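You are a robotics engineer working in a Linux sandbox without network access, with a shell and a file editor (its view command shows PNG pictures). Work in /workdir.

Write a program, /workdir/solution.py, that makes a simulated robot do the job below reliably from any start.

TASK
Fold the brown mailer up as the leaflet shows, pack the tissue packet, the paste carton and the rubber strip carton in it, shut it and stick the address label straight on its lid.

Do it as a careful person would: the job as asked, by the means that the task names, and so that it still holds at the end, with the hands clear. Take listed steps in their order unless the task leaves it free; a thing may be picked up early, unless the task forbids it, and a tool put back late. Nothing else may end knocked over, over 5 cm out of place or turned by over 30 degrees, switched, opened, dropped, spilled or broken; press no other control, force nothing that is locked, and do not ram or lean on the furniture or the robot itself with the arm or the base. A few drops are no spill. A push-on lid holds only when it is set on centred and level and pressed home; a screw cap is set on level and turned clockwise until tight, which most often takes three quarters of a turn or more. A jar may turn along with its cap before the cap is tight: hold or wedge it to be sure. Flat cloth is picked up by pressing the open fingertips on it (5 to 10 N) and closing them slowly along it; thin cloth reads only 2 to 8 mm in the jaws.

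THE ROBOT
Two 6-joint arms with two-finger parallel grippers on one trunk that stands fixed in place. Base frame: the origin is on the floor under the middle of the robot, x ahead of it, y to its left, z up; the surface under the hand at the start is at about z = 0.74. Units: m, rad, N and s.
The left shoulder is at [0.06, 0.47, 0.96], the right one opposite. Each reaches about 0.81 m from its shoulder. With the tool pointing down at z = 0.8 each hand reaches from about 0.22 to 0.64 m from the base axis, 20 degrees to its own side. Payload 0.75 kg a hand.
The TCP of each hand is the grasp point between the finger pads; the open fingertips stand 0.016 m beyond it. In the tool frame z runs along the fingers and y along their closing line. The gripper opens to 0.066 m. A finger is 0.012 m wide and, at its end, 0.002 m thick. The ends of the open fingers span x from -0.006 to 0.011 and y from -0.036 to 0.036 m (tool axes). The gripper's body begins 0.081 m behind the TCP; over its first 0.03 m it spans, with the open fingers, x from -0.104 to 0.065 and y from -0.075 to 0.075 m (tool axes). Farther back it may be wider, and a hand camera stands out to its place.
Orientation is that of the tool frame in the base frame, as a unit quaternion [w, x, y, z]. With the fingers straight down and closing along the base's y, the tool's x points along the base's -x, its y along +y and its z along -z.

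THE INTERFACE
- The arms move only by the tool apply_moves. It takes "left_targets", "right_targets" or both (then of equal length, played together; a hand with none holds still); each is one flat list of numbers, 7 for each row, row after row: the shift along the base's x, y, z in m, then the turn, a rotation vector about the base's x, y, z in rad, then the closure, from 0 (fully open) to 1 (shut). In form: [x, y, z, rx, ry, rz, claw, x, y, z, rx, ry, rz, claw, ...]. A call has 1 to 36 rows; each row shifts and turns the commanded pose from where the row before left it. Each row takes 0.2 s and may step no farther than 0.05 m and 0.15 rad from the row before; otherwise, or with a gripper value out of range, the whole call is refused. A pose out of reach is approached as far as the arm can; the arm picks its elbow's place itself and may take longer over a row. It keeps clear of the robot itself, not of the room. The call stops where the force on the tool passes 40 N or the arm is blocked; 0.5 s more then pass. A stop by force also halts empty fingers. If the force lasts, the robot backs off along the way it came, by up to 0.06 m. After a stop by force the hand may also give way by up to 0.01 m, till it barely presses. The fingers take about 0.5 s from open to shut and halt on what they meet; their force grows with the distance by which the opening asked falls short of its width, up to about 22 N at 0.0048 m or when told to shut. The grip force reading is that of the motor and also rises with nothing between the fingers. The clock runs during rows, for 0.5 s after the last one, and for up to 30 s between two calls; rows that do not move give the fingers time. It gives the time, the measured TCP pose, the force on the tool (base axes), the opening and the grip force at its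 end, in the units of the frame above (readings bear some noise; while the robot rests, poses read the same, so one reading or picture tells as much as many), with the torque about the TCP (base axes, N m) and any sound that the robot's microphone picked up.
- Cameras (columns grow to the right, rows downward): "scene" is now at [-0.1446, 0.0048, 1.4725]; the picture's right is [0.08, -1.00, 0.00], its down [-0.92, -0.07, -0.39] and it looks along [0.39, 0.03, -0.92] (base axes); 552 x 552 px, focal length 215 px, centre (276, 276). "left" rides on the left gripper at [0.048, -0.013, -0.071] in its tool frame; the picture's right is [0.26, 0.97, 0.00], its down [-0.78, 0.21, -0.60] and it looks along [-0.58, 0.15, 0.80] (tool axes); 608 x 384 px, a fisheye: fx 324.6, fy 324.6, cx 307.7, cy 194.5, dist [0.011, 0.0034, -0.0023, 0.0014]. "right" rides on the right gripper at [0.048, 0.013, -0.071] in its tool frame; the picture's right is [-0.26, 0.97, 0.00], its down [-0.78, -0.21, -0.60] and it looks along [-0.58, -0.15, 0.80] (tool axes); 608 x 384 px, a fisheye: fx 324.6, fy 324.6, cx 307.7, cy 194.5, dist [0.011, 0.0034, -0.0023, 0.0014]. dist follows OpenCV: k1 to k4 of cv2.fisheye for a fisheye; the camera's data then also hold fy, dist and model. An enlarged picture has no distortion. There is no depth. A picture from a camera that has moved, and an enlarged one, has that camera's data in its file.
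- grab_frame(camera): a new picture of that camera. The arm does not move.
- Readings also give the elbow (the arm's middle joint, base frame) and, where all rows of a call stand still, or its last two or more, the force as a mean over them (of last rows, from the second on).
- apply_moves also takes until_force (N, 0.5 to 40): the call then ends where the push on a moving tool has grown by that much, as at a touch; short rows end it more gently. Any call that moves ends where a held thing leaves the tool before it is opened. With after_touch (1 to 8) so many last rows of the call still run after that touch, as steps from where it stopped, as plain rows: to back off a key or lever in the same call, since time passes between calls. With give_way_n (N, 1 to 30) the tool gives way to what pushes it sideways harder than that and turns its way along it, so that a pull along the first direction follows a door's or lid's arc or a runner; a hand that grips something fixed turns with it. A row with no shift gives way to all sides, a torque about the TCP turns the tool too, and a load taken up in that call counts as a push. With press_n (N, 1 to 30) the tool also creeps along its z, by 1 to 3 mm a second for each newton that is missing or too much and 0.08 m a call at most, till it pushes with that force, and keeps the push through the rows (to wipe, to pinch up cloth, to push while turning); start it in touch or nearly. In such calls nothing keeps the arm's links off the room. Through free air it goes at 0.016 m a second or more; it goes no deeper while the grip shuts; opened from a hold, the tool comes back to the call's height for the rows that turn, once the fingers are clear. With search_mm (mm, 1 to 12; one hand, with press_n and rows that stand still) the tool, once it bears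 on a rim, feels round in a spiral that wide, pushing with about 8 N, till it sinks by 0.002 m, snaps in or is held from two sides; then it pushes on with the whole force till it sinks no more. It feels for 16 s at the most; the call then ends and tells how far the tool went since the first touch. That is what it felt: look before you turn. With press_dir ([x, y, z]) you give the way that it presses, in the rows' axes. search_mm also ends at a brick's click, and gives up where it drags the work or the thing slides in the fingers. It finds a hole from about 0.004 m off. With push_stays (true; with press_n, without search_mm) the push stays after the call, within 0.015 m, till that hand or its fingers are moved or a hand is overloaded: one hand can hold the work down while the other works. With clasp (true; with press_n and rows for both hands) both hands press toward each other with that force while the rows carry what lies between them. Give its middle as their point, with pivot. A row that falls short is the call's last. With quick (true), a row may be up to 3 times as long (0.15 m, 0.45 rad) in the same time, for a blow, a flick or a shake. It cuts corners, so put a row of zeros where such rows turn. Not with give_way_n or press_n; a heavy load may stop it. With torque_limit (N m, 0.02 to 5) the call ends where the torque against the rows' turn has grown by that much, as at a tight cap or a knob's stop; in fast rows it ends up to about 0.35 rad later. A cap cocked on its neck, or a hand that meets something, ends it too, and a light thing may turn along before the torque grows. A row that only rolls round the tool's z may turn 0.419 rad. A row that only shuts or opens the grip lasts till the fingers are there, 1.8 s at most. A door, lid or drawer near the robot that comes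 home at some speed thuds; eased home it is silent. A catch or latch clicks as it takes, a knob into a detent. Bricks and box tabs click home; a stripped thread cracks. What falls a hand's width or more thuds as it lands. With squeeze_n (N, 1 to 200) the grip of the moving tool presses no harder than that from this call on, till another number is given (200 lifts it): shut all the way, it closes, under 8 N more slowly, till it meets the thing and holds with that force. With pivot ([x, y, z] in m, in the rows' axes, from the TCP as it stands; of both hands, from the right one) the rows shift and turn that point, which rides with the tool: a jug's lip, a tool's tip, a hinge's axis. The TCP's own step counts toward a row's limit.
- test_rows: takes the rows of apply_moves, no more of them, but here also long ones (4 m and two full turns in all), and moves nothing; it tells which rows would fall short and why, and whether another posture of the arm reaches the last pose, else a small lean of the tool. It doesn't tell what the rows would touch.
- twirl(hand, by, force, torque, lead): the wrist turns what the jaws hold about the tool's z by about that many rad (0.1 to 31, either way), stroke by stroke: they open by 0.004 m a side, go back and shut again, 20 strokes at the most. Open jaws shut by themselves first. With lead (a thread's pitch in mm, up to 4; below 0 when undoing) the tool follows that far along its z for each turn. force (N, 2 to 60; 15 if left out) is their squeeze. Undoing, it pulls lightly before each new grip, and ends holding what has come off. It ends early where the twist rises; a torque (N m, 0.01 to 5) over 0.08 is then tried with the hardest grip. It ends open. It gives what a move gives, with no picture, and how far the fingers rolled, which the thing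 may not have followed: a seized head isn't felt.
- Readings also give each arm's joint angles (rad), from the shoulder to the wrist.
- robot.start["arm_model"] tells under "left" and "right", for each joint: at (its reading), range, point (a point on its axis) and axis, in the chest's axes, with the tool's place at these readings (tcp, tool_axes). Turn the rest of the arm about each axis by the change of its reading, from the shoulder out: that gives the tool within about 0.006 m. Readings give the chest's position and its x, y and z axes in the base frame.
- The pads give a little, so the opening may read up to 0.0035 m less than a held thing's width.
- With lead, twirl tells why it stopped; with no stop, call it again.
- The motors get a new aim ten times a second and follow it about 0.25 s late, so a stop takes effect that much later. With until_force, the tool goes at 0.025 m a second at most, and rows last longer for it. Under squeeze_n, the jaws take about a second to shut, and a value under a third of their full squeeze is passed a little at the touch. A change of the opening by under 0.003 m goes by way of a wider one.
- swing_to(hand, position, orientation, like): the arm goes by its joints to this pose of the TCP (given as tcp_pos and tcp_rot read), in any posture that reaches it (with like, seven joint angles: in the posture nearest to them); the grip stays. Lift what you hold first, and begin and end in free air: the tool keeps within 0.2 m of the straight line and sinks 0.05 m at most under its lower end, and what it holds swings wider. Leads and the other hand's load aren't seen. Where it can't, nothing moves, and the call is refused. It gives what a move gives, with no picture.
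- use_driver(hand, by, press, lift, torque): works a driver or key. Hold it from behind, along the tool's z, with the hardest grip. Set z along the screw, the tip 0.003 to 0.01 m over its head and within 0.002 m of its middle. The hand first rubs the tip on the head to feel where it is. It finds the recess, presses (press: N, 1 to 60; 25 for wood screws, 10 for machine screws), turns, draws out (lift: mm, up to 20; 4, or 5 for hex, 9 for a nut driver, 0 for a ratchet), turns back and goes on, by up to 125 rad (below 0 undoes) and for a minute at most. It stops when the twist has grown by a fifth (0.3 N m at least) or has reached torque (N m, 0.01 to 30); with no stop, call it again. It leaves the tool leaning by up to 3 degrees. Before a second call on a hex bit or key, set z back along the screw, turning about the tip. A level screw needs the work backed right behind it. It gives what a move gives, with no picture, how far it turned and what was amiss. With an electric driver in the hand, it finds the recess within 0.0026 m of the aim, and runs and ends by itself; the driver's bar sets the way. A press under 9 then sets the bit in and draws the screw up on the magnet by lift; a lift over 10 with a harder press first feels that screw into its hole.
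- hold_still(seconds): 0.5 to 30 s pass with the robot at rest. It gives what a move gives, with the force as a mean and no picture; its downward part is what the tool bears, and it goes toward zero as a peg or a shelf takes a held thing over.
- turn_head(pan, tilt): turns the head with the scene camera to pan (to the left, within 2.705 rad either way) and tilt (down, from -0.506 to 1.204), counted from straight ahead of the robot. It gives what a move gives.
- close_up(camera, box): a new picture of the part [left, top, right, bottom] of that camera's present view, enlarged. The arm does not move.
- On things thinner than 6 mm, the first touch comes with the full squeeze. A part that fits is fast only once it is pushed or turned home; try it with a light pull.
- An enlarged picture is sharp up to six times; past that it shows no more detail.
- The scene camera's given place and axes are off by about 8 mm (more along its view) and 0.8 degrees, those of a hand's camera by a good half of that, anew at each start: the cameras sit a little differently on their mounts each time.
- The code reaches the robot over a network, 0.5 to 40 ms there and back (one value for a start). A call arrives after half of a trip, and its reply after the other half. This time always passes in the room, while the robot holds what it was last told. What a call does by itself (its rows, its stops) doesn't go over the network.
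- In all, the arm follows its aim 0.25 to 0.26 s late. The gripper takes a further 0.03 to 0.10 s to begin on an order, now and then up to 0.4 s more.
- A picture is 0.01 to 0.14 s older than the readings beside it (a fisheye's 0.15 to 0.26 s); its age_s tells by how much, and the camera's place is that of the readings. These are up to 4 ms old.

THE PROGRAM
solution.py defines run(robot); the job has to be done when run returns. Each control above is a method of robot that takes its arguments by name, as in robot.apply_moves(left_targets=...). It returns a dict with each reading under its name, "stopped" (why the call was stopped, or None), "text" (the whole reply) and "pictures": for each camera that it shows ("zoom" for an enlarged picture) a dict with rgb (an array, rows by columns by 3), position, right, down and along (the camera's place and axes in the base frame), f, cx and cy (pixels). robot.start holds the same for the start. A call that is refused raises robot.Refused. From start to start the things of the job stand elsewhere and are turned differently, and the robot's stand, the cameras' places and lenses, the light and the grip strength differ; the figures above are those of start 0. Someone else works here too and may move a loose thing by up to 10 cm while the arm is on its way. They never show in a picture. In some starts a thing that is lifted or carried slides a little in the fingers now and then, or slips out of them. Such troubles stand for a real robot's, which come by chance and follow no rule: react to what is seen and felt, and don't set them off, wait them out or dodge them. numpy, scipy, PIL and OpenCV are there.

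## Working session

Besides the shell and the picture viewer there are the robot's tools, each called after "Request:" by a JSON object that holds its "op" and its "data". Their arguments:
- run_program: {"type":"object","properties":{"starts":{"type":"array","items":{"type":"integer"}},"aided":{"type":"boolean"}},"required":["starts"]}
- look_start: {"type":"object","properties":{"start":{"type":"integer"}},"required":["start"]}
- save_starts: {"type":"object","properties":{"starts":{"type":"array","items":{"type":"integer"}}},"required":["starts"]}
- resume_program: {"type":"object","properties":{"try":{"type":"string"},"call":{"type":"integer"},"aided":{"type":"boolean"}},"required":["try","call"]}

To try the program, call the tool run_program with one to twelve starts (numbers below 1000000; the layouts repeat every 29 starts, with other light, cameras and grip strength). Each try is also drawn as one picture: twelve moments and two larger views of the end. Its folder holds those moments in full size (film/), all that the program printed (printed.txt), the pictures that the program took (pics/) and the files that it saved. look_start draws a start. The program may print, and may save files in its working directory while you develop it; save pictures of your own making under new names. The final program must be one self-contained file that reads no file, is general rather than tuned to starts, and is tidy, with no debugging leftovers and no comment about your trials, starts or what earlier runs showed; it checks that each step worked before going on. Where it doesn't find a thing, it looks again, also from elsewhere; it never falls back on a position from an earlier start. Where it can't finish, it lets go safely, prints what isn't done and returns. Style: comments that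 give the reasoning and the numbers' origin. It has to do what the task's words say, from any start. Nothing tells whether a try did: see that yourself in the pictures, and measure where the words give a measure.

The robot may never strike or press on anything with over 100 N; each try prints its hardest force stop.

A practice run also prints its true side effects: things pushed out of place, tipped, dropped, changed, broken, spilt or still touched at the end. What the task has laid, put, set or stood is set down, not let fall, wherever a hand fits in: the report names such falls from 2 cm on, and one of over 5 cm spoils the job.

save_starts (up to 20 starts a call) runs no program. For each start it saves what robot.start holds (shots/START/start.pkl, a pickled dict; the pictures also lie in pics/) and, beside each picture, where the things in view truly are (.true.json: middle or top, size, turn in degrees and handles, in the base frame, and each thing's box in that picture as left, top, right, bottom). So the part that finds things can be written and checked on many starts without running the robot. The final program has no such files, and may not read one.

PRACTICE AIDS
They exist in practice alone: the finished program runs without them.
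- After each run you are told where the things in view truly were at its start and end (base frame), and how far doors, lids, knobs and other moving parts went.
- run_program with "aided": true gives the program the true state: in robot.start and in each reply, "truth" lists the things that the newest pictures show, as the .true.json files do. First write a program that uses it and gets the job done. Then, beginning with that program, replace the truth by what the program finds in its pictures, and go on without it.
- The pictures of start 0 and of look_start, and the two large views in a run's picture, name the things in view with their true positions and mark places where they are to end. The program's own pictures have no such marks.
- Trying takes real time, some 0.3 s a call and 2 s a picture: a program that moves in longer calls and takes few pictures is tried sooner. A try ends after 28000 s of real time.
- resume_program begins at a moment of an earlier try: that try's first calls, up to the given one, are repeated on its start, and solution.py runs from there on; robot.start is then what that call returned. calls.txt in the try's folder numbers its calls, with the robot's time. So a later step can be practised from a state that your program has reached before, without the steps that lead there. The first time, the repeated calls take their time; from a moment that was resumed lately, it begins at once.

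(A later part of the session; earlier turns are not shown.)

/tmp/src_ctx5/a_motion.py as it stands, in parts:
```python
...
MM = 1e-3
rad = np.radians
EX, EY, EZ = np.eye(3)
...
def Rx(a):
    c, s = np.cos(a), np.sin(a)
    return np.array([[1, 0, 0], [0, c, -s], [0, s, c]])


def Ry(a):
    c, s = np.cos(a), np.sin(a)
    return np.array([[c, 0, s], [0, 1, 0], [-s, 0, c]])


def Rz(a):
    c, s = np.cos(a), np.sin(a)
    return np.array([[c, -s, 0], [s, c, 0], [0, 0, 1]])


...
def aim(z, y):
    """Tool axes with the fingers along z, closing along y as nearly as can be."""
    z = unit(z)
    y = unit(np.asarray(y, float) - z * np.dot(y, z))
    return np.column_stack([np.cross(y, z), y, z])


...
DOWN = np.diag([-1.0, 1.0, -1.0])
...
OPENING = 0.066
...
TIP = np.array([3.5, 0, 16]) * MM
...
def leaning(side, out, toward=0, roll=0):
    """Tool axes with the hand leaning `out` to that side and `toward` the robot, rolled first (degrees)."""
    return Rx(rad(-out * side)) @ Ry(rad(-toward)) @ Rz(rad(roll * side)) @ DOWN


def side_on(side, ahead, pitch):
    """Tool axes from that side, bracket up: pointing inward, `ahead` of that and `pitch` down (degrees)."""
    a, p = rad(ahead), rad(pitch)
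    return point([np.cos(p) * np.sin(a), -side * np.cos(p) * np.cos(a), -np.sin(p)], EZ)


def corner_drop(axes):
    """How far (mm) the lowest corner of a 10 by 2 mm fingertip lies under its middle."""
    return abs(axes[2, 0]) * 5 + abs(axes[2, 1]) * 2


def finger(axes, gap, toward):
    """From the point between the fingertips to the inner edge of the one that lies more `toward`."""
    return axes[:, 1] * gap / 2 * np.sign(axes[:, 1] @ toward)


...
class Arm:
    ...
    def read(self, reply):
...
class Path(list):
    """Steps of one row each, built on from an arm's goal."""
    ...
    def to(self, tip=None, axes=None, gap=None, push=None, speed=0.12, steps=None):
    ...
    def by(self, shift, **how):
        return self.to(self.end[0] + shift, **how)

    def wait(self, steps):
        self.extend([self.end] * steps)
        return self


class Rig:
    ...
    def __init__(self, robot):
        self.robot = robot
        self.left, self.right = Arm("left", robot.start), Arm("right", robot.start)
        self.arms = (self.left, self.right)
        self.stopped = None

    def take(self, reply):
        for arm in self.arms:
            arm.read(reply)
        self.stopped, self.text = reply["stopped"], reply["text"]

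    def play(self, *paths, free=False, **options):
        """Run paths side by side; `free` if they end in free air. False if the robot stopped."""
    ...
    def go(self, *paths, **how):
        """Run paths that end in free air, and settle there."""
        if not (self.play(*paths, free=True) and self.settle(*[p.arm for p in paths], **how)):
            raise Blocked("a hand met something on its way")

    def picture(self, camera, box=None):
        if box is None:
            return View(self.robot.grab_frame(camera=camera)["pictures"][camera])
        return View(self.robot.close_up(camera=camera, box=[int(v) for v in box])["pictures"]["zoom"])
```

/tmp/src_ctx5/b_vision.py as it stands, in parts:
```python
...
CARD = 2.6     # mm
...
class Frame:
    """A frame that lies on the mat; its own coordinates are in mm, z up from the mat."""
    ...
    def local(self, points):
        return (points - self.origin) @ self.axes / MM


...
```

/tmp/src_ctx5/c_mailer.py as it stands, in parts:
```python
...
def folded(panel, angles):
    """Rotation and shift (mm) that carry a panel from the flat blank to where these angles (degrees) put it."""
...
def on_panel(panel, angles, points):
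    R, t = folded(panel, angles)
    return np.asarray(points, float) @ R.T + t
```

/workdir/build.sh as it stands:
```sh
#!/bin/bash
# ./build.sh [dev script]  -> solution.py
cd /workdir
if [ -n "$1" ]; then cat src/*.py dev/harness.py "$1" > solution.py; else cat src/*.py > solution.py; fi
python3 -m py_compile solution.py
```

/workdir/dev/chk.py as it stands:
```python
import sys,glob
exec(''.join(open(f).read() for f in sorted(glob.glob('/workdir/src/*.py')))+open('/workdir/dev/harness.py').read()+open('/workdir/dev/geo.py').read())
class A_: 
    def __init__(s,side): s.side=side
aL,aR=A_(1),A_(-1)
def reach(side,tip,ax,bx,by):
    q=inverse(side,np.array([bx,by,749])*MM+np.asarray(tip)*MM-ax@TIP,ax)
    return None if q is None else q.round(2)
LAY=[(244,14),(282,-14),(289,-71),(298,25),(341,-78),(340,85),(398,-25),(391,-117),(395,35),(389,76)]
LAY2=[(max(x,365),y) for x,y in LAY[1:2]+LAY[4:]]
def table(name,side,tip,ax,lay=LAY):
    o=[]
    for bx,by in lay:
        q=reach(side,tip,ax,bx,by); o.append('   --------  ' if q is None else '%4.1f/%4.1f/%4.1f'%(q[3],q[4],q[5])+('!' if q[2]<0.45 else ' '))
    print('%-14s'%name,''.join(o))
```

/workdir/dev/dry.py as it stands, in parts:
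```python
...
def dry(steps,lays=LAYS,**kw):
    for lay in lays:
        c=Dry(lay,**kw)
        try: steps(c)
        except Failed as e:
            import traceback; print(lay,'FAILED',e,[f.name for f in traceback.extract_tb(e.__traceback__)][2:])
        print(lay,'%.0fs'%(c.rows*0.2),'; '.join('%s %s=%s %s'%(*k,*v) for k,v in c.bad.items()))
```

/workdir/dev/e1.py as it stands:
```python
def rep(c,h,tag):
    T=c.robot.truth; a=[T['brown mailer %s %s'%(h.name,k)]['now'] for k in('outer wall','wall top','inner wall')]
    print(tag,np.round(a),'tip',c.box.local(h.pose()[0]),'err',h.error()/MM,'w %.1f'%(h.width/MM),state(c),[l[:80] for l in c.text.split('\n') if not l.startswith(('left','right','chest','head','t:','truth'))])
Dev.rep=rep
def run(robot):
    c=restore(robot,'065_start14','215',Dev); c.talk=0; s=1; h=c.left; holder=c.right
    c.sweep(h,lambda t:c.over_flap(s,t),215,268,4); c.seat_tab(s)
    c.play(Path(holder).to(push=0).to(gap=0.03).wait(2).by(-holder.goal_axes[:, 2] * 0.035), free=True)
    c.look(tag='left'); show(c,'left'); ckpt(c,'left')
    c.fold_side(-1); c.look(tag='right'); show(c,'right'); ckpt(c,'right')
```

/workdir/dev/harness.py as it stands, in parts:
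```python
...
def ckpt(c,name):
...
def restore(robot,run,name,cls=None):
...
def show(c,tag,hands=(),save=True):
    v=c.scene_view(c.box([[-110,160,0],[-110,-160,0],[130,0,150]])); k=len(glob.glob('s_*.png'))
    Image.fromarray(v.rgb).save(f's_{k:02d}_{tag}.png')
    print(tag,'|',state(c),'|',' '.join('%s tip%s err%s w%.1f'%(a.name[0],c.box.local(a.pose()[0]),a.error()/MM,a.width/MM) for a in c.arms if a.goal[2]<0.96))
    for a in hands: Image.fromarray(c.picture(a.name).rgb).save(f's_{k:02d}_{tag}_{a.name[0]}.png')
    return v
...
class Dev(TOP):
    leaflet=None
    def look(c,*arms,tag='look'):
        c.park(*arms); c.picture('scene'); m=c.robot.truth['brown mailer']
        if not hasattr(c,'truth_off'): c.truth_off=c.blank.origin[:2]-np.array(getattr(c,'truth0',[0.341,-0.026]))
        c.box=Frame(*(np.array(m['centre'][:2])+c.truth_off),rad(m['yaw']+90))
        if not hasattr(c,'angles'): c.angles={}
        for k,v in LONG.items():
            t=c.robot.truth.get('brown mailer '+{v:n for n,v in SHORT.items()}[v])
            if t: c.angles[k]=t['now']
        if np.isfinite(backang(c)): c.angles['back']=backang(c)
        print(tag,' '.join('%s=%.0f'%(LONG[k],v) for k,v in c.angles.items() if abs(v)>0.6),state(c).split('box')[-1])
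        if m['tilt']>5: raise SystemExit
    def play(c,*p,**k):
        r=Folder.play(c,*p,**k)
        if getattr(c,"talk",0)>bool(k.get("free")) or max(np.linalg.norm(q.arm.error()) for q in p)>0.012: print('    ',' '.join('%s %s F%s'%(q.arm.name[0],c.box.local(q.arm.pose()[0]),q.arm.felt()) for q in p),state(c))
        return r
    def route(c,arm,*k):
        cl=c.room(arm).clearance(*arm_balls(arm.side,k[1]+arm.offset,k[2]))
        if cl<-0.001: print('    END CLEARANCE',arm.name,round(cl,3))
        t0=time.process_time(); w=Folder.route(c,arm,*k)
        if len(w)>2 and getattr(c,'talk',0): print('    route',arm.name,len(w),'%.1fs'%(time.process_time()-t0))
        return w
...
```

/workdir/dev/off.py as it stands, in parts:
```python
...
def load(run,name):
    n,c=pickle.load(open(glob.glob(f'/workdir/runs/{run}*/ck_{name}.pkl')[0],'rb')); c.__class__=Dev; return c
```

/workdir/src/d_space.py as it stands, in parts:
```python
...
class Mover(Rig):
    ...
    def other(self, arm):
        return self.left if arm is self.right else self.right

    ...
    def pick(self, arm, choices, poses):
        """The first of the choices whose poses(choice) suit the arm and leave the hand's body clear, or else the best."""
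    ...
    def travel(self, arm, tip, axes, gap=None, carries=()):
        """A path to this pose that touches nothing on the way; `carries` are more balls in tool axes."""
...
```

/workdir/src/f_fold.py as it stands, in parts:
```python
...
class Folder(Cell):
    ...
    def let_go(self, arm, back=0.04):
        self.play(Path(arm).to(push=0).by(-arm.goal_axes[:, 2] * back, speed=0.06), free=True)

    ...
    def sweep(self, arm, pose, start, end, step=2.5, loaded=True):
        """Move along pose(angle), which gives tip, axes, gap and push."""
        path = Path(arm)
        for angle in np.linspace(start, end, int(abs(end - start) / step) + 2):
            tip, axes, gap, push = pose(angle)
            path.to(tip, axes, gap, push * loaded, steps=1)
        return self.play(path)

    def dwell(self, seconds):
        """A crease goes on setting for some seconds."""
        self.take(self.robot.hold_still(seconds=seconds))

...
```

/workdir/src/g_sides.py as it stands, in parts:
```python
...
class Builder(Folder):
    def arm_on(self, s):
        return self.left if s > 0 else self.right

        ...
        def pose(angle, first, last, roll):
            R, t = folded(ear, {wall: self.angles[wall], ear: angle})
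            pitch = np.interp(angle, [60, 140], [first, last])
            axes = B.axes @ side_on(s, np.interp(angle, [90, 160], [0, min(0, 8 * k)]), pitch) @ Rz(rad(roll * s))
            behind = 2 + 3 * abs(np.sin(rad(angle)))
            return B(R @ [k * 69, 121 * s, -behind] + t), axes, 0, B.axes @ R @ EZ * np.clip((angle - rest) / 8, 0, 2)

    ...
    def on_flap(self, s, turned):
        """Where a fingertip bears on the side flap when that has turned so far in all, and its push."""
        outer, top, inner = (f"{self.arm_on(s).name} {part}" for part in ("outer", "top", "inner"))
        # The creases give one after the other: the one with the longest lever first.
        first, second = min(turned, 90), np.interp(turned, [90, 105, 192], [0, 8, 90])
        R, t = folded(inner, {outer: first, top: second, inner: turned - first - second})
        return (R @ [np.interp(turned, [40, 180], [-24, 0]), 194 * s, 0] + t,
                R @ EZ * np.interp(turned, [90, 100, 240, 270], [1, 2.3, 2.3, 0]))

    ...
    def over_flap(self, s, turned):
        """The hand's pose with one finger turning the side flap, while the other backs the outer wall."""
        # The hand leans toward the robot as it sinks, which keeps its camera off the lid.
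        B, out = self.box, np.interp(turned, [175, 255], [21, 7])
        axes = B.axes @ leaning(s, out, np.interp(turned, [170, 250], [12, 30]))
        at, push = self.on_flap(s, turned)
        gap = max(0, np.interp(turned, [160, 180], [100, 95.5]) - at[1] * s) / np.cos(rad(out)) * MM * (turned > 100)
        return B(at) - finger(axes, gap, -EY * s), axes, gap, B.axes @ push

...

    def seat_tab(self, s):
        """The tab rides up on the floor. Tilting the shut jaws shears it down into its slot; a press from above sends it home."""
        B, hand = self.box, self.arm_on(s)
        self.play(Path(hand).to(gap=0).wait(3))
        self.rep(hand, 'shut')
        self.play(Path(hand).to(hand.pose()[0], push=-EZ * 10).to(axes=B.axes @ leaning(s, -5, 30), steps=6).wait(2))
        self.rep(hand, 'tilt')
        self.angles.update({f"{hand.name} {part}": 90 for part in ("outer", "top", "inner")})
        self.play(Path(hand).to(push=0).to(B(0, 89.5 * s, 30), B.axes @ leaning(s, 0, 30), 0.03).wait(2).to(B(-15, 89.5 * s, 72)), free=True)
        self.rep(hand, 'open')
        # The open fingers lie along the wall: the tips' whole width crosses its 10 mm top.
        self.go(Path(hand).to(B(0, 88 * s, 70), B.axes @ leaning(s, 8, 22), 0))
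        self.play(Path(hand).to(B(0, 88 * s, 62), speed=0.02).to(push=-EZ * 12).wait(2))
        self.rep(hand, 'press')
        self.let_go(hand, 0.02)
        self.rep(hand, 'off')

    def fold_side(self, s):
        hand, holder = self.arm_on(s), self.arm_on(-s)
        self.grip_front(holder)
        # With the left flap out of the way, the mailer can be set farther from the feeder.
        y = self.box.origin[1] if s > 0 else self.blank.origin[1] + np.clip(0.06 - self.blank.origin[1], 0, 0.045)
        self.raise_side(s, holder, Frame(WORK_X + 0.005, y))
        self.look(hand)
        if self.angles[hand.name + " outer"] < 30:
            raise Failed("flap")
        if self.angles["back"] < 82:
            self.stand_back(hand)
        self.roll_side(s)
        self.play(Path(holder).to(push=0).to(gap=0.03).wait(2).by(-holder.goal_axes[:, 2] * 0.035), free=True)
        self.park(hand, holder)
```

```bash
cd /workdir
python3 - <<'E'
s=open('src/g_sides.py').read()
s=s.replace("""        return (R @ [np.interp(turned, [40, 180], [-24, 0]), 194 * s, 0] + t,
                R @ EZ * np.interp(turned, [90, 100, 240, 270], [1, 2.3, 2.3, 0]))""",
"""        return (R @ [np.interp(turned, [40, 200], [-24, 5]), np.interp(turned, [200, 238, 268], [194, 206, 202]) * s, 0] + t,
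                R @ EZ * np.interp(turned, [90, 100, 225, 245], [1, 2.3, 2.3, 0]) + EZ * np.interp(turned, [240, 255], [0, 2]))""")
s=s.replace("np.interp(turned, [175, 255], [21, 7])","np.interp(turned, [175, 240, 268], [21, 1, 9])")
i=s.index('    def seat_tab'); j=s.index('    def fold_side')
s=s[:i]+'''    def seat_tab(self, s):
        """The tab rides up on the floor. Tilting the shut jaws shears it down into its slot; a press from above sends it home."""
        B, hand = self.box, self.arm_on(s)
        self.clicks = 0
        self.play(Path(hand).to(gap=0).wait(3))
        self.rep(hand, 'shut')
        for _ in range(4):
            # 9.6 mm is the finished wall's thickness; while it is thicker, the tab is stuck short of its slot.
            if hand.width < 0.0115:
                self.play(Path(hand).to(hand.pose()[0], push=-EZ * 10).to(axes=B.axes @ leaning(s, -5, 30), steps=6).wait(2))
                self.rep(hand, 'tilt')
            if self.clicks:
                break
            self.play(Path(hand).to(hand.pose()[0], B.axes @ leaning(s, 0, 30), hand.width + 0.004, push=0, steps=3)
                      .to(B(5, 89.5 * s, 13), gap=hand.width).to(B(5, 89.5 * s, 17), B.axes @ leaning(s, 11, 30), 0, EZ * 2, steps=6).wait(2))
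            self.rep(hand, 'wiggle')
        self.angles.update({f"{hand.name} {part}": 90 for part in ("outer", "top", "inner")})
        self.play(Path(hand).to(push=0).to(B(5, 89.5 * s, 22), B.axes @ leaning(s, 0, 30), 0.03).wait(2).to(B(-12, 89.5 * s, 72)), free=True)
        self.rep(hand, 'open')
        self.go(Path(hand).to(B(0, 87 * s, 70), B.axes @ leaning(s, 8, 22), 0))
        self.play(Path(hand).to(B(0, 87 * s, 62), speed=0.02).to(push=-EZ * 12).wait(2))
        self.let_go(hand, 0.02)
        self.rep(hand, 'off')

'''+s[j:]
open('src/g_sides.py','w').write(s)
s=open('src/a_motion.py').read()
s=s.replace("""        self.stopped, self.text = reply["stopped"], reply["text"]
""","""        self.stopped, self.text = reply["stopped"], reply["text"]
        self.clicks += "click" in self.text
""").replace("""        self.stopped = None
""","""        self.stopped, self.clicks = None, 0
""")
open('src/a_motion.py','w').write(s)
s=open('dev/harness.py').read()
s=s.replace("    leaflet=None\n","    leaflet=None; clicks=0\n")
open('dev/harness.py','w').write(s)
s=open('dev/e1.py').read()
s=s[:s.index('def run')]+'''def run(robot):
    c=restore(robot,'066_start14','left',Dev); c.talk=0
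    c.fold_side(-1); c.look(tag='right'); show(c,'right'); ckpt(c,'right')
'''
open('dev/e1.py','w').write(s)
E
./build.sh dev/e1.py
```

```text
(no output)
```

Request:
{"op": "resume_program", "data": {"try": "066_start14", "call": 184, "aided": true}}

```text
start 14: the program ran to its end; ended at 630 s after 37 calls; force stops 0; side effects: none; picture: runs/067_start14/film.png
truly, at the start (base frame, m): brown mailer middle [0.391, -0.117, 0.75], turned -90.0 degrees; tissue packet middle [0.559, 0.278, 0.757], turned 71.0 degrees; brown mailer inside top [0.395, -0.117, 0.752], turned -90.0 degrees; paste carton middle [0.428, 0.303, 0.758], turned -174.0 degrees; rubber strip carton middle [0.442, 0.24, 0.757], turned 36.0 degrees; address label middle [0.461, -0.437, 0.824], turned -90.0 degrees; brown mailer front wall middle [0.314, -0.116, 0.75], turned to 0.0 degrees (shut 90.0, open 0.0); brown mailer right front ear middle [0.315, -0.227, 0.75], turned to -0.0 degrees (shut 90.0, open 0.0); brown mailer right outer wall middle [0.39, -0.239, 0.75], turned to 0.0 degrees (shut 90.0, open 0.0); brown mailer left front ear middle [0.316, -0.006, 0.75], turned to -0.0 degrees (shut 90.0, open 0.0); brown mailer left inner wall middle [0.392, 0.069, 0.75], turned to -0.0 degrees (shut 90.0, open 0.0); brown mailer back wall middle [0.467, -0.117, 0.75], turned to -0.0 degrees (shut 90.0, open 0.0); packing board middle [0.463, -0.117, 0.744], turned -90.0 degrees; brown mailer right wall top middle [0.39, -0.272, 0.75], turned to -0.0 degrees (shut 90.0, open 0.0); brown mailer left wall top middle [0.392, 0.038, 0.75], turned to -0.0 degrees (shut 90.0, open 0.0); brown mailer left outer wall middle [0.391, 0.006, 0.75], turned to 0.0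 degrees (shut 90.0, open 0.0)
truly, at the end (base frame, m): brown mailer middle [0.388, -0.071, 0.75], turned -91.0 degrees; tissue packet middle [0.56, 0.278, 0.757], turned 71.0 degrees; brown mailer inside top [0.392, -0.071, 0.752], turned -91.0 degrees; paste carton middle [0.428, 0.303, 0.758], turned -174.0 degrees; rubber strip carton middle [0.442, 0.24, 0.757], turned 36.0 degrees; address label middle [0.461, -0.437, 0.824], turned -90.0 degrees; label feeder middle [0.522, -0.437, 0.786], turned -90.0 degrees; brown mailer right lid wing middle [0.445, -0.175, 0.854], turned to -2.5 degrees (shut 90.0, open 0.0); brown mailer right wall top middle [0.386, -0.161, 0.808], turned to 93.3 degrees (shut 90.0, open 0.0); brown mailer right front ear middle [0.359, -0.16, 0.778], turned to 89.4 degrees (shut 90.0, open 0.0); brown mailer right outer wall middle [0.386, -0.164, 0.78], turned to 89.5 degrees (shut 90.0, open 0.0); brown mailer right inner wall middle [0.386, -0.157, 0.78], turned to 86.0 degrees (shut 90.0, open 0.0); brown mailer right back ear middle [0.416, -0.161, 0.78], turned to 89.3 degrees (shut 90.0, open 0.0); brown mailer tuck flap middle [0.452, -0.072, 0.925], turned to 1.3 degrees (shut 90.0, open 0.0); bare wing panel middle [0.439, -0.745, 0.753], turned 90.0 degrees; brown mailer lid middle [0.446, -0.072, 0.854], turned to 0.7 degrees (shut 90.0, open 0.0)
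truly, parts that move: brown mailer front wall turns from 90 (shut) to 0 (open) degrees: 0 at the start, 0 to 89.8 on the way, 88.5 at the end; brown mailer right front ear turns from 90 (shut) to 0 (open) degrees: -0 at the start, -0 to 89.9 on the way, 89.4 at the end; brown mailer right outer wall turns from 90 (shut) to 0 (open) degrees: 0 at the start, -6.4 to 90.4 on the way, 89.5 at the end; brown mailer left front ear turns from 90 (shut) to 0 (open) degrees: -0 at the start, -0 to 89.9 on the way, 89.4 at the end; brown mailer left inner wall turns from 90 (shut) to 0 (open) degrees: -0 at the start, -0 to 101.1 on the way, 95.4 at the end; brown mailer back wall turns from 90 (shut) to 0 (open) degrees: -0 at the start, -0 to 84.1 on the way, 84.1 at the end; brown mailer right wall top turns from 90 (shut) to 0 (open) degrees: -0 at the start, -0 to 93.3 on the way, 93.3 at the end; brown mailer left wall top turns from 90 (shut) to 0 (open) degrees: -0 at the start, -0 to 92.9 on the way, 83.8 at the end
look rw=-2 F=89 B=84 Lid=1 Tk=1 lfe=89 lbe=89 lo=90 lt=84 li=95 rfe=88 rbe=87 ro=45 rt=1 ri=1 [-9.4 49.4  2. ] yaw-1 tilt0
shut [ 89.  72. 103.] tip [ 10.  -88.4  20.9] err [-5.  -0.8 -6.5] w 12.7 rbe=89 ro=89 rt=72 ri=103 box[-8.3 48.4  1. ] yaw-1 tilt0 []
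wiggle [ 90.  68. 110.] tip [  9.5 -89.8  20.7] err [-4.5  0.4 -3.7] w 11.3 rt=68 ri=110 box[-8.3 48.4  2. ] yaw-1 tilt1 []
   SOUND 208 heard: click
tilt [90. 84. 96.] tip [  9.1 -92.   18. ] err [0.4 2.2 2.8] w 8.9 rfe=90 rt=84 ri=96 box[-9.3 47.4  1. ] yaw-1 tilt0 ['heard: click']
open [90. 83. 96.] tip [-10.2 -90.8  71.5] err [-1.8  1.3  0.5] w 29.7 box[-9.3 47.4  2. ] yaw-1 tilt0 []
off [90. 93. 86.] tip [ -8.9 -87.8  80. ] err [ 1.4 -1.8  0.4] w 0.2 rt=93 ri=86 rw=-2 box[-9.3 47.4  2. ] yaw-1 tilt0 []
right rw=-2 F=88 B=84 Lid=1 Tk=1 lfe=89 lbe=89 lo=90 lt=84 li=95 rfe=89 rbe=89 ro=90 rt=93 ri=86 [-9.3 46.4  1. ] yaw-1 tilt0
right | box[-9.3 46.4  1. ] yaw-1 tilt0 | 
CKPT right call 221 t=629.6
```

View /workdir/runs/067_start14/s_00_right.png

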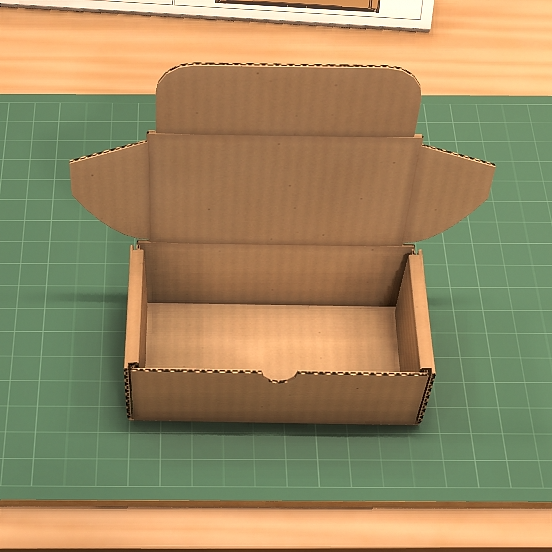

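```bash
cd /workdir; cp -r src /tmp/src_ctx7a; python3 - <<'E'
import json,glob
T={}
for f in glob.glob('/workdir/shots/14/pics/*.true.json'):
    for t in json.load(open(f)): T[t['name']]=t
for k in T:
    if 'mailer' not in k or 'inside' in k or k=='brown mailer lid': print({a:b for a,b in T[k].items() if a!='box'})
E
```

```text
Traceback (most recent call last):
  File "<stdin>", line 4, in <module>
TypeError: string indices must be integers, not 'str'
```

```bash
cd /workdir
python3 - <<'E'
import json,glob
T={}
for f in glob.glob('/workdir/shots/14/pics/*.true.json'):
    d=json.load(open(f))
    for t in (d if isinstance(d,list) else d['things']): T[t['name']]=t
for k in T:
    if 'mailer' not in k or 'inside' in k or k=='brown mailer lid': print({a:b for a,b in T[k].items() if a!='box'})
E
cat > src/h_pack.py <<'E'


# ---------------------------------------------------------------- packing

# name: length, width, height (mm); then its place in the mailer (x, y), whether the jaws span its
# length, and how far the hand leans toward the robot there to fit between front wall and lid.
GOODS = {"tissue packet": ((120, 30, 16), (25, 0), False, 26),
         "paste carton": ((84, 26, 18), (-4, 28), False, 13),
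         "rubber strip carton": ((52, 40, 16), (-13, -44), True, 5)}


class Packer(Builder):

    def grasps(self, name, lengthwise):
        """Tool axes in the thing's own frame (x along it), most upright first."""
        return [Rz(rad(90 * lengthwise + half)) @ Rx(rad(skew)) @ Ry(rad(lean)) @ DOWN
                for skew in (0, 10, -10, 18, -18) for lean in (0, 15, -15, 26, -26) for half in (0, 180)]

    def move_thing(self, name, to, tilt, height, lengthwise):
        """Take a thing from the mat and set it down in frame `to`, tilted, with the fingertips at that height."""
        hand, at, size = self.left, self.goods[name], GOODS[name][0]
        width = size[0 if lengthwise else 1] * MM

        def poses(choice):
            grasp, half = choice
            there = tilt @ to.axes @ Rz(rad(half)) @ grasp
            low = 5 + corner_drop(grasp) + abs(grasp[2, 1]) * width / MM / 2
            return [(at(0, 0, low + 50), at.axes @ grasp), (at(0, 0, low), at.axes @ grasp), (to(0, 0, 95), there), (to(0, 0, height), there)]

        above, grip, over, down = poses(self.pick(hand, [(grasp, half) for grasp in self.grasps(name, lengthwise) for half in (0, 180)], poses))
        self.go(self.travel(hand, *above, min(OPENING, width + 0.024)), within=0.003)
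        self.go(Path(hand).to(*grip, speed=0.06), within=0.002)
        self.play(Path(hand).to(gap=width - 0.002, steps=4).to(gap=width - 0.008).wait(2).to(*above, speed=0.08), free=True)
        print('held', hand.width)
        self.go(self.travel(hand, *over, carries=[[*(TIP + grip[1].T @ at.axes @ [x * MM, 0, 0]), 0.022] for x in np.linspace(-0.4, 0.4, 5) * size[0]]), within=0.002)
        self.play(Path(hand).to(*down, speed=0.05).wait(1))
        self.play(Path(hand).to(gap=width + 0.005, steps=4).wait(2).by(-down[1][:, 2] * 0.03, speed=0.05).to(over[0]), free=True)

    def pack(self, name):
        B, (_, place, lengthwise, toward) = self.box, GOODS[name]
        tilt = B.axes @ Rx(rad(-12 * lengthwise)) @ Ry(rad(-toward)) @ B.axes.T
        self.move_thing(name, Frame(*B(*place, 0)[:2], B.yaw + np.pi / 2), tilt, 21, lengthwise)
E
cat > src/i_lid.py <<'E'


# ---------------------------------------------------------------- the lid

class Closer(Packer):

    def grip_tuck(self, arm):
        """Pinch the tuck by its side edge; gives the hand's pose and push for any angle of the tuck."""
        B, s, rest = self.box, arm.side, self.angles.get("tuck", 0)

        def pose(angle, out, roll):
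            R, t = folded("tuck", {**self.angles, "tuck": angle})
            along = R @ [-np.cos(rad(out)), -s * np.sin(rad(out)), 0]
            return B(R @ [229, 60 * s, CARD / 2] + t), B.axes @ aim(along, R @ EZ * roll), 0, -EZ * 3

        how = self.pick(arm, [(out, roll) for out in (70, 80, 60) for roll in (s, -s)],
                        lambda c: [pose(angle, *c) for angle in ((rest, 55, 112) if rest < 30 else (rest,))])
        tip, axes = pose(rest, *how)[:2]
        self.go(self.travel(arm, tip - axes[:, 2] * 0.035, axes, 0.04).to(tip), within=0.002)
        self.play(Path(arm).to(gap=0.003, steps=5).to(gap=0).wait(2).to(push=-EZ * 3))
        return lambda angle: pose(angle, *how)

    def leave_tuck(self, arm):
        self.play(Path(arm).to(push=0).to(gap=0.025).wait(2).by(-arm.goal_axes[:, 2] * 0.04), free=True)

    def fold_wing(self, s, top=160):
        """Push a wing round its crease, as far past square as it will spring back."""
        B, hand = self.box, self.arm_on(s)
        wing, rest = hand.name + " wing", self.angles.get(hand.name + " wing", 0)

        def pose(angle, first, last, pitch):
            R, t = folded(wing, {**self.angles, wing: angle})
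            axes = B.axes @ side_on(s, np.interp(angle, [50, 140], [first, last]), pitch)
            return B(R @ [158, 118 * s, -2 - 2 * abs(np.sin(rad(angle)))] + t), axes, 0, B.axes @ R @ EZ * np.clip((angle - rest) / 8, 0, 2)

        how = self.pick(hand, [(first, last, pitch) for pitch in (25, 15, 35) for first in (-5, 3) for last in (20, 12)],
                        lambda c: [pose(angle, *c) for angle in (rest - 22, 60, 100, top)])
        push = lambda angle: pose(angle, *how)
        tip, axes = push(rest - 22)[:2]
        self.go(self.travel(hand, tip - axes[:, 2] * 0.03, axes, 0).to(tip), within=0.002)
        self.sweep(hand, push, rest - 22, top, 5)
        self.dwell(5)
        self.sweep(hand, push, top, 80, 10, loaded=False)
        self.angles[wing] = 94
        self.play(Path(hand).by(-axes[:, 2] * 0.02), free=True)

    def fold_flaps(self):
        holder = self.right if self.box.origin[1] < 0 else self.left
        tuck = self.grip_tuck(holder)
        self.sweep(holder, tuck, 0, 110, 4)
        self.dwell(4)
        self.sweep(holder, tuck, 110, 55, 5)
        self.angles["tuck"] = 55
        self.fold_wing(-holder.side)
        self.leave_tuck(holder)
        self.look()
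        self.grip_tuck(self.other(holder))
        self.fold_wing(holder.side)
        self.leave_tuck(self.other(holder))

    def shut_lid(self):
        """One finger bends the tuck in and draws the lid down by it, the other takes over on the lid and presses it home."""
        B = self.box
        hand = self.right if B.origin[1] < 0 else self.left
        stop, s, y = self.other(hand), hand.side, -25 * hand.side
        # Bending the tuck pushes the mailer back; a finger behind it takes that, and stands the back wall upright.
        behind = lambda angle: B(on_panel("back", {"back": angle}, [96, y * 1.4, -2.5]))
        axes = self.pick(stop, [B.axes @ side_on(-s, ahead, pitch) for pitch in (38, 45, 32) for ahead in (-24, -30, -18)],
                         lambda R: [(behind(70), R), (behind(88), R)])
        self.go(self.travel(stop, behind(self.angles["back"] - 16), axes, 0).to(behind(self.angles["back"]), speed=0.03), within=0.002)
        back, start, rest = self.angles["back"], self.angles.get("lid", 0), self.angles["tuck"]

        def pose(lid, out, roll):
            # `lid` counts from upright. At 112 degrees the tuck's end clears the front wall by 5 mm.
            angles = {"back": back, "lid": lid + 90 - back, "tuck": np.interp(lid, [start - 10, start + 5, 22, 45], [rest - 20, rest + 12, 88, 112])}
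            on_tuck = on_panel("tuck", angles, [221, y, 0])
            on_lid = on_panel("lid", angles, [181, y, 0])
            chord = on_lid - on_tuck
            toward = max(5, np.degrees(np.arctan2(chord[2], chord[0])))
            gap = np.linalg.norm(chord) * MM + np.interp(lid, [25, 42], [0.008, 0])
            axes = B.axes @ Ry(rad(-np.interp(lid, [66, 72], [toward, 0]))) @ leaning(s, out, 0, roll)
            tip = B(on_tuck) - finger(axes, gap, -EX) if lid < 66 else B(on_lid) - finger(axes, gap, EX)
            return tip, axes, gap, np.array([np.interp(lid, [20, 45, 66, 72], [0, 4, 4, 0]), 0, -np.interp(lid, [start - 5, start + 5], [0, 4])])

        how = self.pick(hand, [(out, roll) for out in (10, 20, 0, 28) for roll in (90, -90)], lambda c: [pose(lid, *c) for lid in (start - 10, 45, 65, 72, 90)])
        shut = lambda lid: pose(lid, *how)
        tip, axes, gap, _ = shut(start - 10)
        self.go(self.travel(hand, tip + EZ * 0.02, axes, gap).to(tip), within=0.002)
        for a, b in ((start - 10, 10), (10, 25), (25, 45), (45, 55), (55, 65.9)):
            self.sweep(hand, shut, a, b, 2)
        self.sweep(hand, shut, 66, 72, 0.7)
        self.sweep(hand, shut, 72, 90, 2)
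        self.play(Path(hand).to(push=-EZ * 9).wait(3))
        self.dwell(8)
        self.angles.update(lid=90, tuck=90)
        self.let_go(hand, 0.03)
        self.play(Path(stop).by(B.axes @ EX * 0.015), free=True)
E
python3 - <<'E'
s=open('/workdir/dev/harness.py').read()
s=s.replace("""        if m['tilt']>5: raise SystemExit
""","""        c.goods={}
        for k in GOODS:
            t=c.robot.truth.get(k)
            if t: c.goods[k]=Frame(*(np.array(t['centre'][:2])+c.truth_off),rad(t['yaw']))
        if m['tilt']>5: raise SystemExit
""")
s+='''
def goods(c):
    c.picture('scene')
    for k in GOODS:
        t=c.robot.truth[k]; print('  ',k[:6],c.box.local(np.array(t['centre'])+[*c.truth_off,0]),t['yaw'],'tilt',t.get('tilt'),'' if t['n']>=c.robot.n-1 else 'stale')
'''
open('/workdir/dev/harness.py','w').write(s)
s=open('/workdir/dev/dry.py').read()
s+='''
def lay_goods(c,lay):
    import json
    T={}
    for f in glob.glob(f'/workdir/shots/{lay}/pics/*.true.json'):
        d=json.load(open(f))
        for t in (d if isinstance(d,list) else d['things']): T[t['name']]=t
    c.goods={k:Frame(*T[k]['centre'][:2],rad(T[k]['yaw'])) for k in GOODS}
def built(c):
    c.angles.update({'front':89,'back':84,**{f'{a} {b}':90 for a in('left','right') for b in('front ear','back ear','outer','top','inner')}})
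    c.box=Frame(0.395,c.blank.origin[1]+np.clip(0.06-c.blank.origin[1],0,0.045))
'''
open('/workdir/dev/dry.py','w').write(s)
E
cat > /tmp/p9.py <<'E'
exec(open('/workdir/dev/dry.py').read())
print_=print
def steps(c):
    built(c); lay_goods(c,c.lay)
    if 'p' in sys.argv[1]:
        for k in GOODS: c.pack(k)
    if 'l' in sys.argv[1]:
        c.look(); c.fold_flaps(); c.look(); c.shut_lid(); c.look()
dry(steps,[0,17,10,14,2],x=390)
E
python3 /tmp/p9.py p 2>&1 | grep -v held | cut -c1-700;  python3 /tmp/p9.py l 2>&1 | cut -c1-900
```

```text
{'name': 'tissue packet', 'centre': [0.559, 0.278, 0.757], 'size': [0.12, 0.03, 0.016], 'yaw': 71.0, 'tilt': 0, 'foot_top_z': [0.749, 0.765]}
{'name': 'brown mailer inside', 'top': [0.395, -0.117, 0.752], 'size': [0.142, 0.068], 'yaw': -90.0}
{'name': 'paste carton', 'centre': [0.428, 0.303, 0.758], 'size': [0.084, 0.026, 0.018], 'yaw': -174.0, 'tilt': 0, 'foot_top_z': [0.749, 0.767]}
{'name': 'rubber strip carton', 'centre': [0.442, 0.24, 0.757], 'size': [0.052, 0.04, 0.016], 'yaw': 36.0, 'tilt': 0, 'foot_top_z': [0.749, 0.765]}
{'name': 'address label', 'centre': [0.461, -0.437, 0.824], 'size': [0.076, 0.045, 0.0], 'yaw': -90.0, 'tilt': 0, 'foot_top_z': [0.824, 0.825]}
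{'name': 'packing board', 'centre': [0.463, -0.117, 0.744], 'size': [0.86, 0.36, 0.009], 'yaw': -90.0, 'tilt': 0, 'foot_top_z': [0.74, 0.749]}
0 65s 
17 80s 
10 84s 
14 85s move_thing:1298 l rail/Lid=4 ; move_thing:1299 l rail/Lid=4 
2 78s move_thing:1298 l rail/Lid=4 ; move_thing:1299 l rail/Lid=4 
0 132s shut_lid:1394 l ease=0.2 q[-1.   0.4  1.9  0.5  0.2 -2.8] x273; shut_lid:1394 l REACH=-1 [-14.2 -25.  102. ]; shut_lid:1395 l REACH=-1 [-23.4 -25.   81.6]; shut_lid:1395 l ease=0.23 q[-1.   0.4  1.9  0.   0.2 -2.4] x264; shut_lid:1395 l rail/Tk=-10 ; shut_lid:1396 l rail/Tk=-10 ; shut_lid:1397 l rail/Tk=1 
17 132s shut_lid:1394 r ease=0.26 q[ 1.   0.5  1.7 -0.5  0.3  2.9] x273; shut_lid:1394 r REACH=-1 [-14.2  25.  102. ]; shut_lid:1395 r REACH=-1 [-23.4  25.   81.6]; shut_lid:1395 r ease=0.28 q[ 1.   0.5  1.7 -0.1  0.3  2.6] x264; shut_lid:1395 r rail/Tk=-10 ; shut_lid:1396 r rail/Tk=-10 ; shut_lid:1397 r rail/Tk=1 
10 134s shut_lid:1374 r ease=0.26 q[ 0.7  1.1  0.8  1.   1.1 -1.6] x410; shut_lid:1394 l ease=0.15 q[-0.9  0.4  2.   0.5  0.2 -2.8] x273; shut_lid:1394 l REACH=-1 [-14.2 -25.  102. ]; shut_lid:1395 l ease=-1 q[-0.9  0.4  2.  -2.6 -0.1  0.2] x252; shut_lid:1395 l REACH=-1 [-28.3 -25.   82.1]; shut_lid:1396 l REACH=-1 [-30.4 -25.   83.6]; shut_lid:1397 l ease=-1 q[-0.9  0.4  2.  -2.6 -0.1  0.2] x252; shut_lid:1400 l ease=-1 q[-0.9  0.4  2.  -2.6 -0.1  0.2] x252; shut_lid:1401 r ease=0.26 q[ 0.7  1.2  0.7  1.   1.1 -1.6] x412; steps:8 l ease=0.01 q[-0.8  0.2  2.1 -2.4  0.   0.3] x1000
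14 133s shut_lid:1374 l ease=0.3 q[-0.7  1.1  0.8 -1.   1.1  1.7] x410; shut_lid:1394 r ease=0.18 q[ 0.9  0.4  1.9 -0.5  0.2  2.8] x273; shut_lid:1394 r REACH=-1 [-14.2  25.  102. ]; shut_lid:1395 r ease=-1 q[ 1.   0.4  1.9  2.6 -0.1 -0.2] x252; shut_lid:1395 r REACH=-1 [-28.3  25.   82.1]; shut_lid:1396 r REACH=-1 [-30.4  25.   83.6]; shut_lid:1397 r ease=-1 q[ 1.   0.4  1.9  2.6 -0.1 -0.2] x252; shut_lid:1400 r ease=-1 q[ 1.   0.4  1.9  2.6 -0.1 -0.2] x252; shut_lid:1401 l ease=0.3 q[-0.6  1.1  0.8 -1.   1.1  1.7] x412; steps:8 r ease=0.01 q[ 0.9  0.2  2.   2.4 -0.  -0.3] x1000
2 132s shut_lid:1394 l ease=0.28 q[-1.   0.5  1.7  0.5  0.3 -2.9] x273; shut_lid:1394 l REACH=-1 [-14.2 -25.  102. ]; shut_lid:1395 l REACH=-1 [-23.4 -25.   81.6]; shut_lid:1395 l ease=0.3 q[-1.   0.5  1.7  0.1  0.3 -2.6] x264; shut_lid:1395 l rail/Tk=-10 ; shut_lid:1396 l rail/Tk=-10 ; shut_lid:1397 l rail/Tk=1 
```

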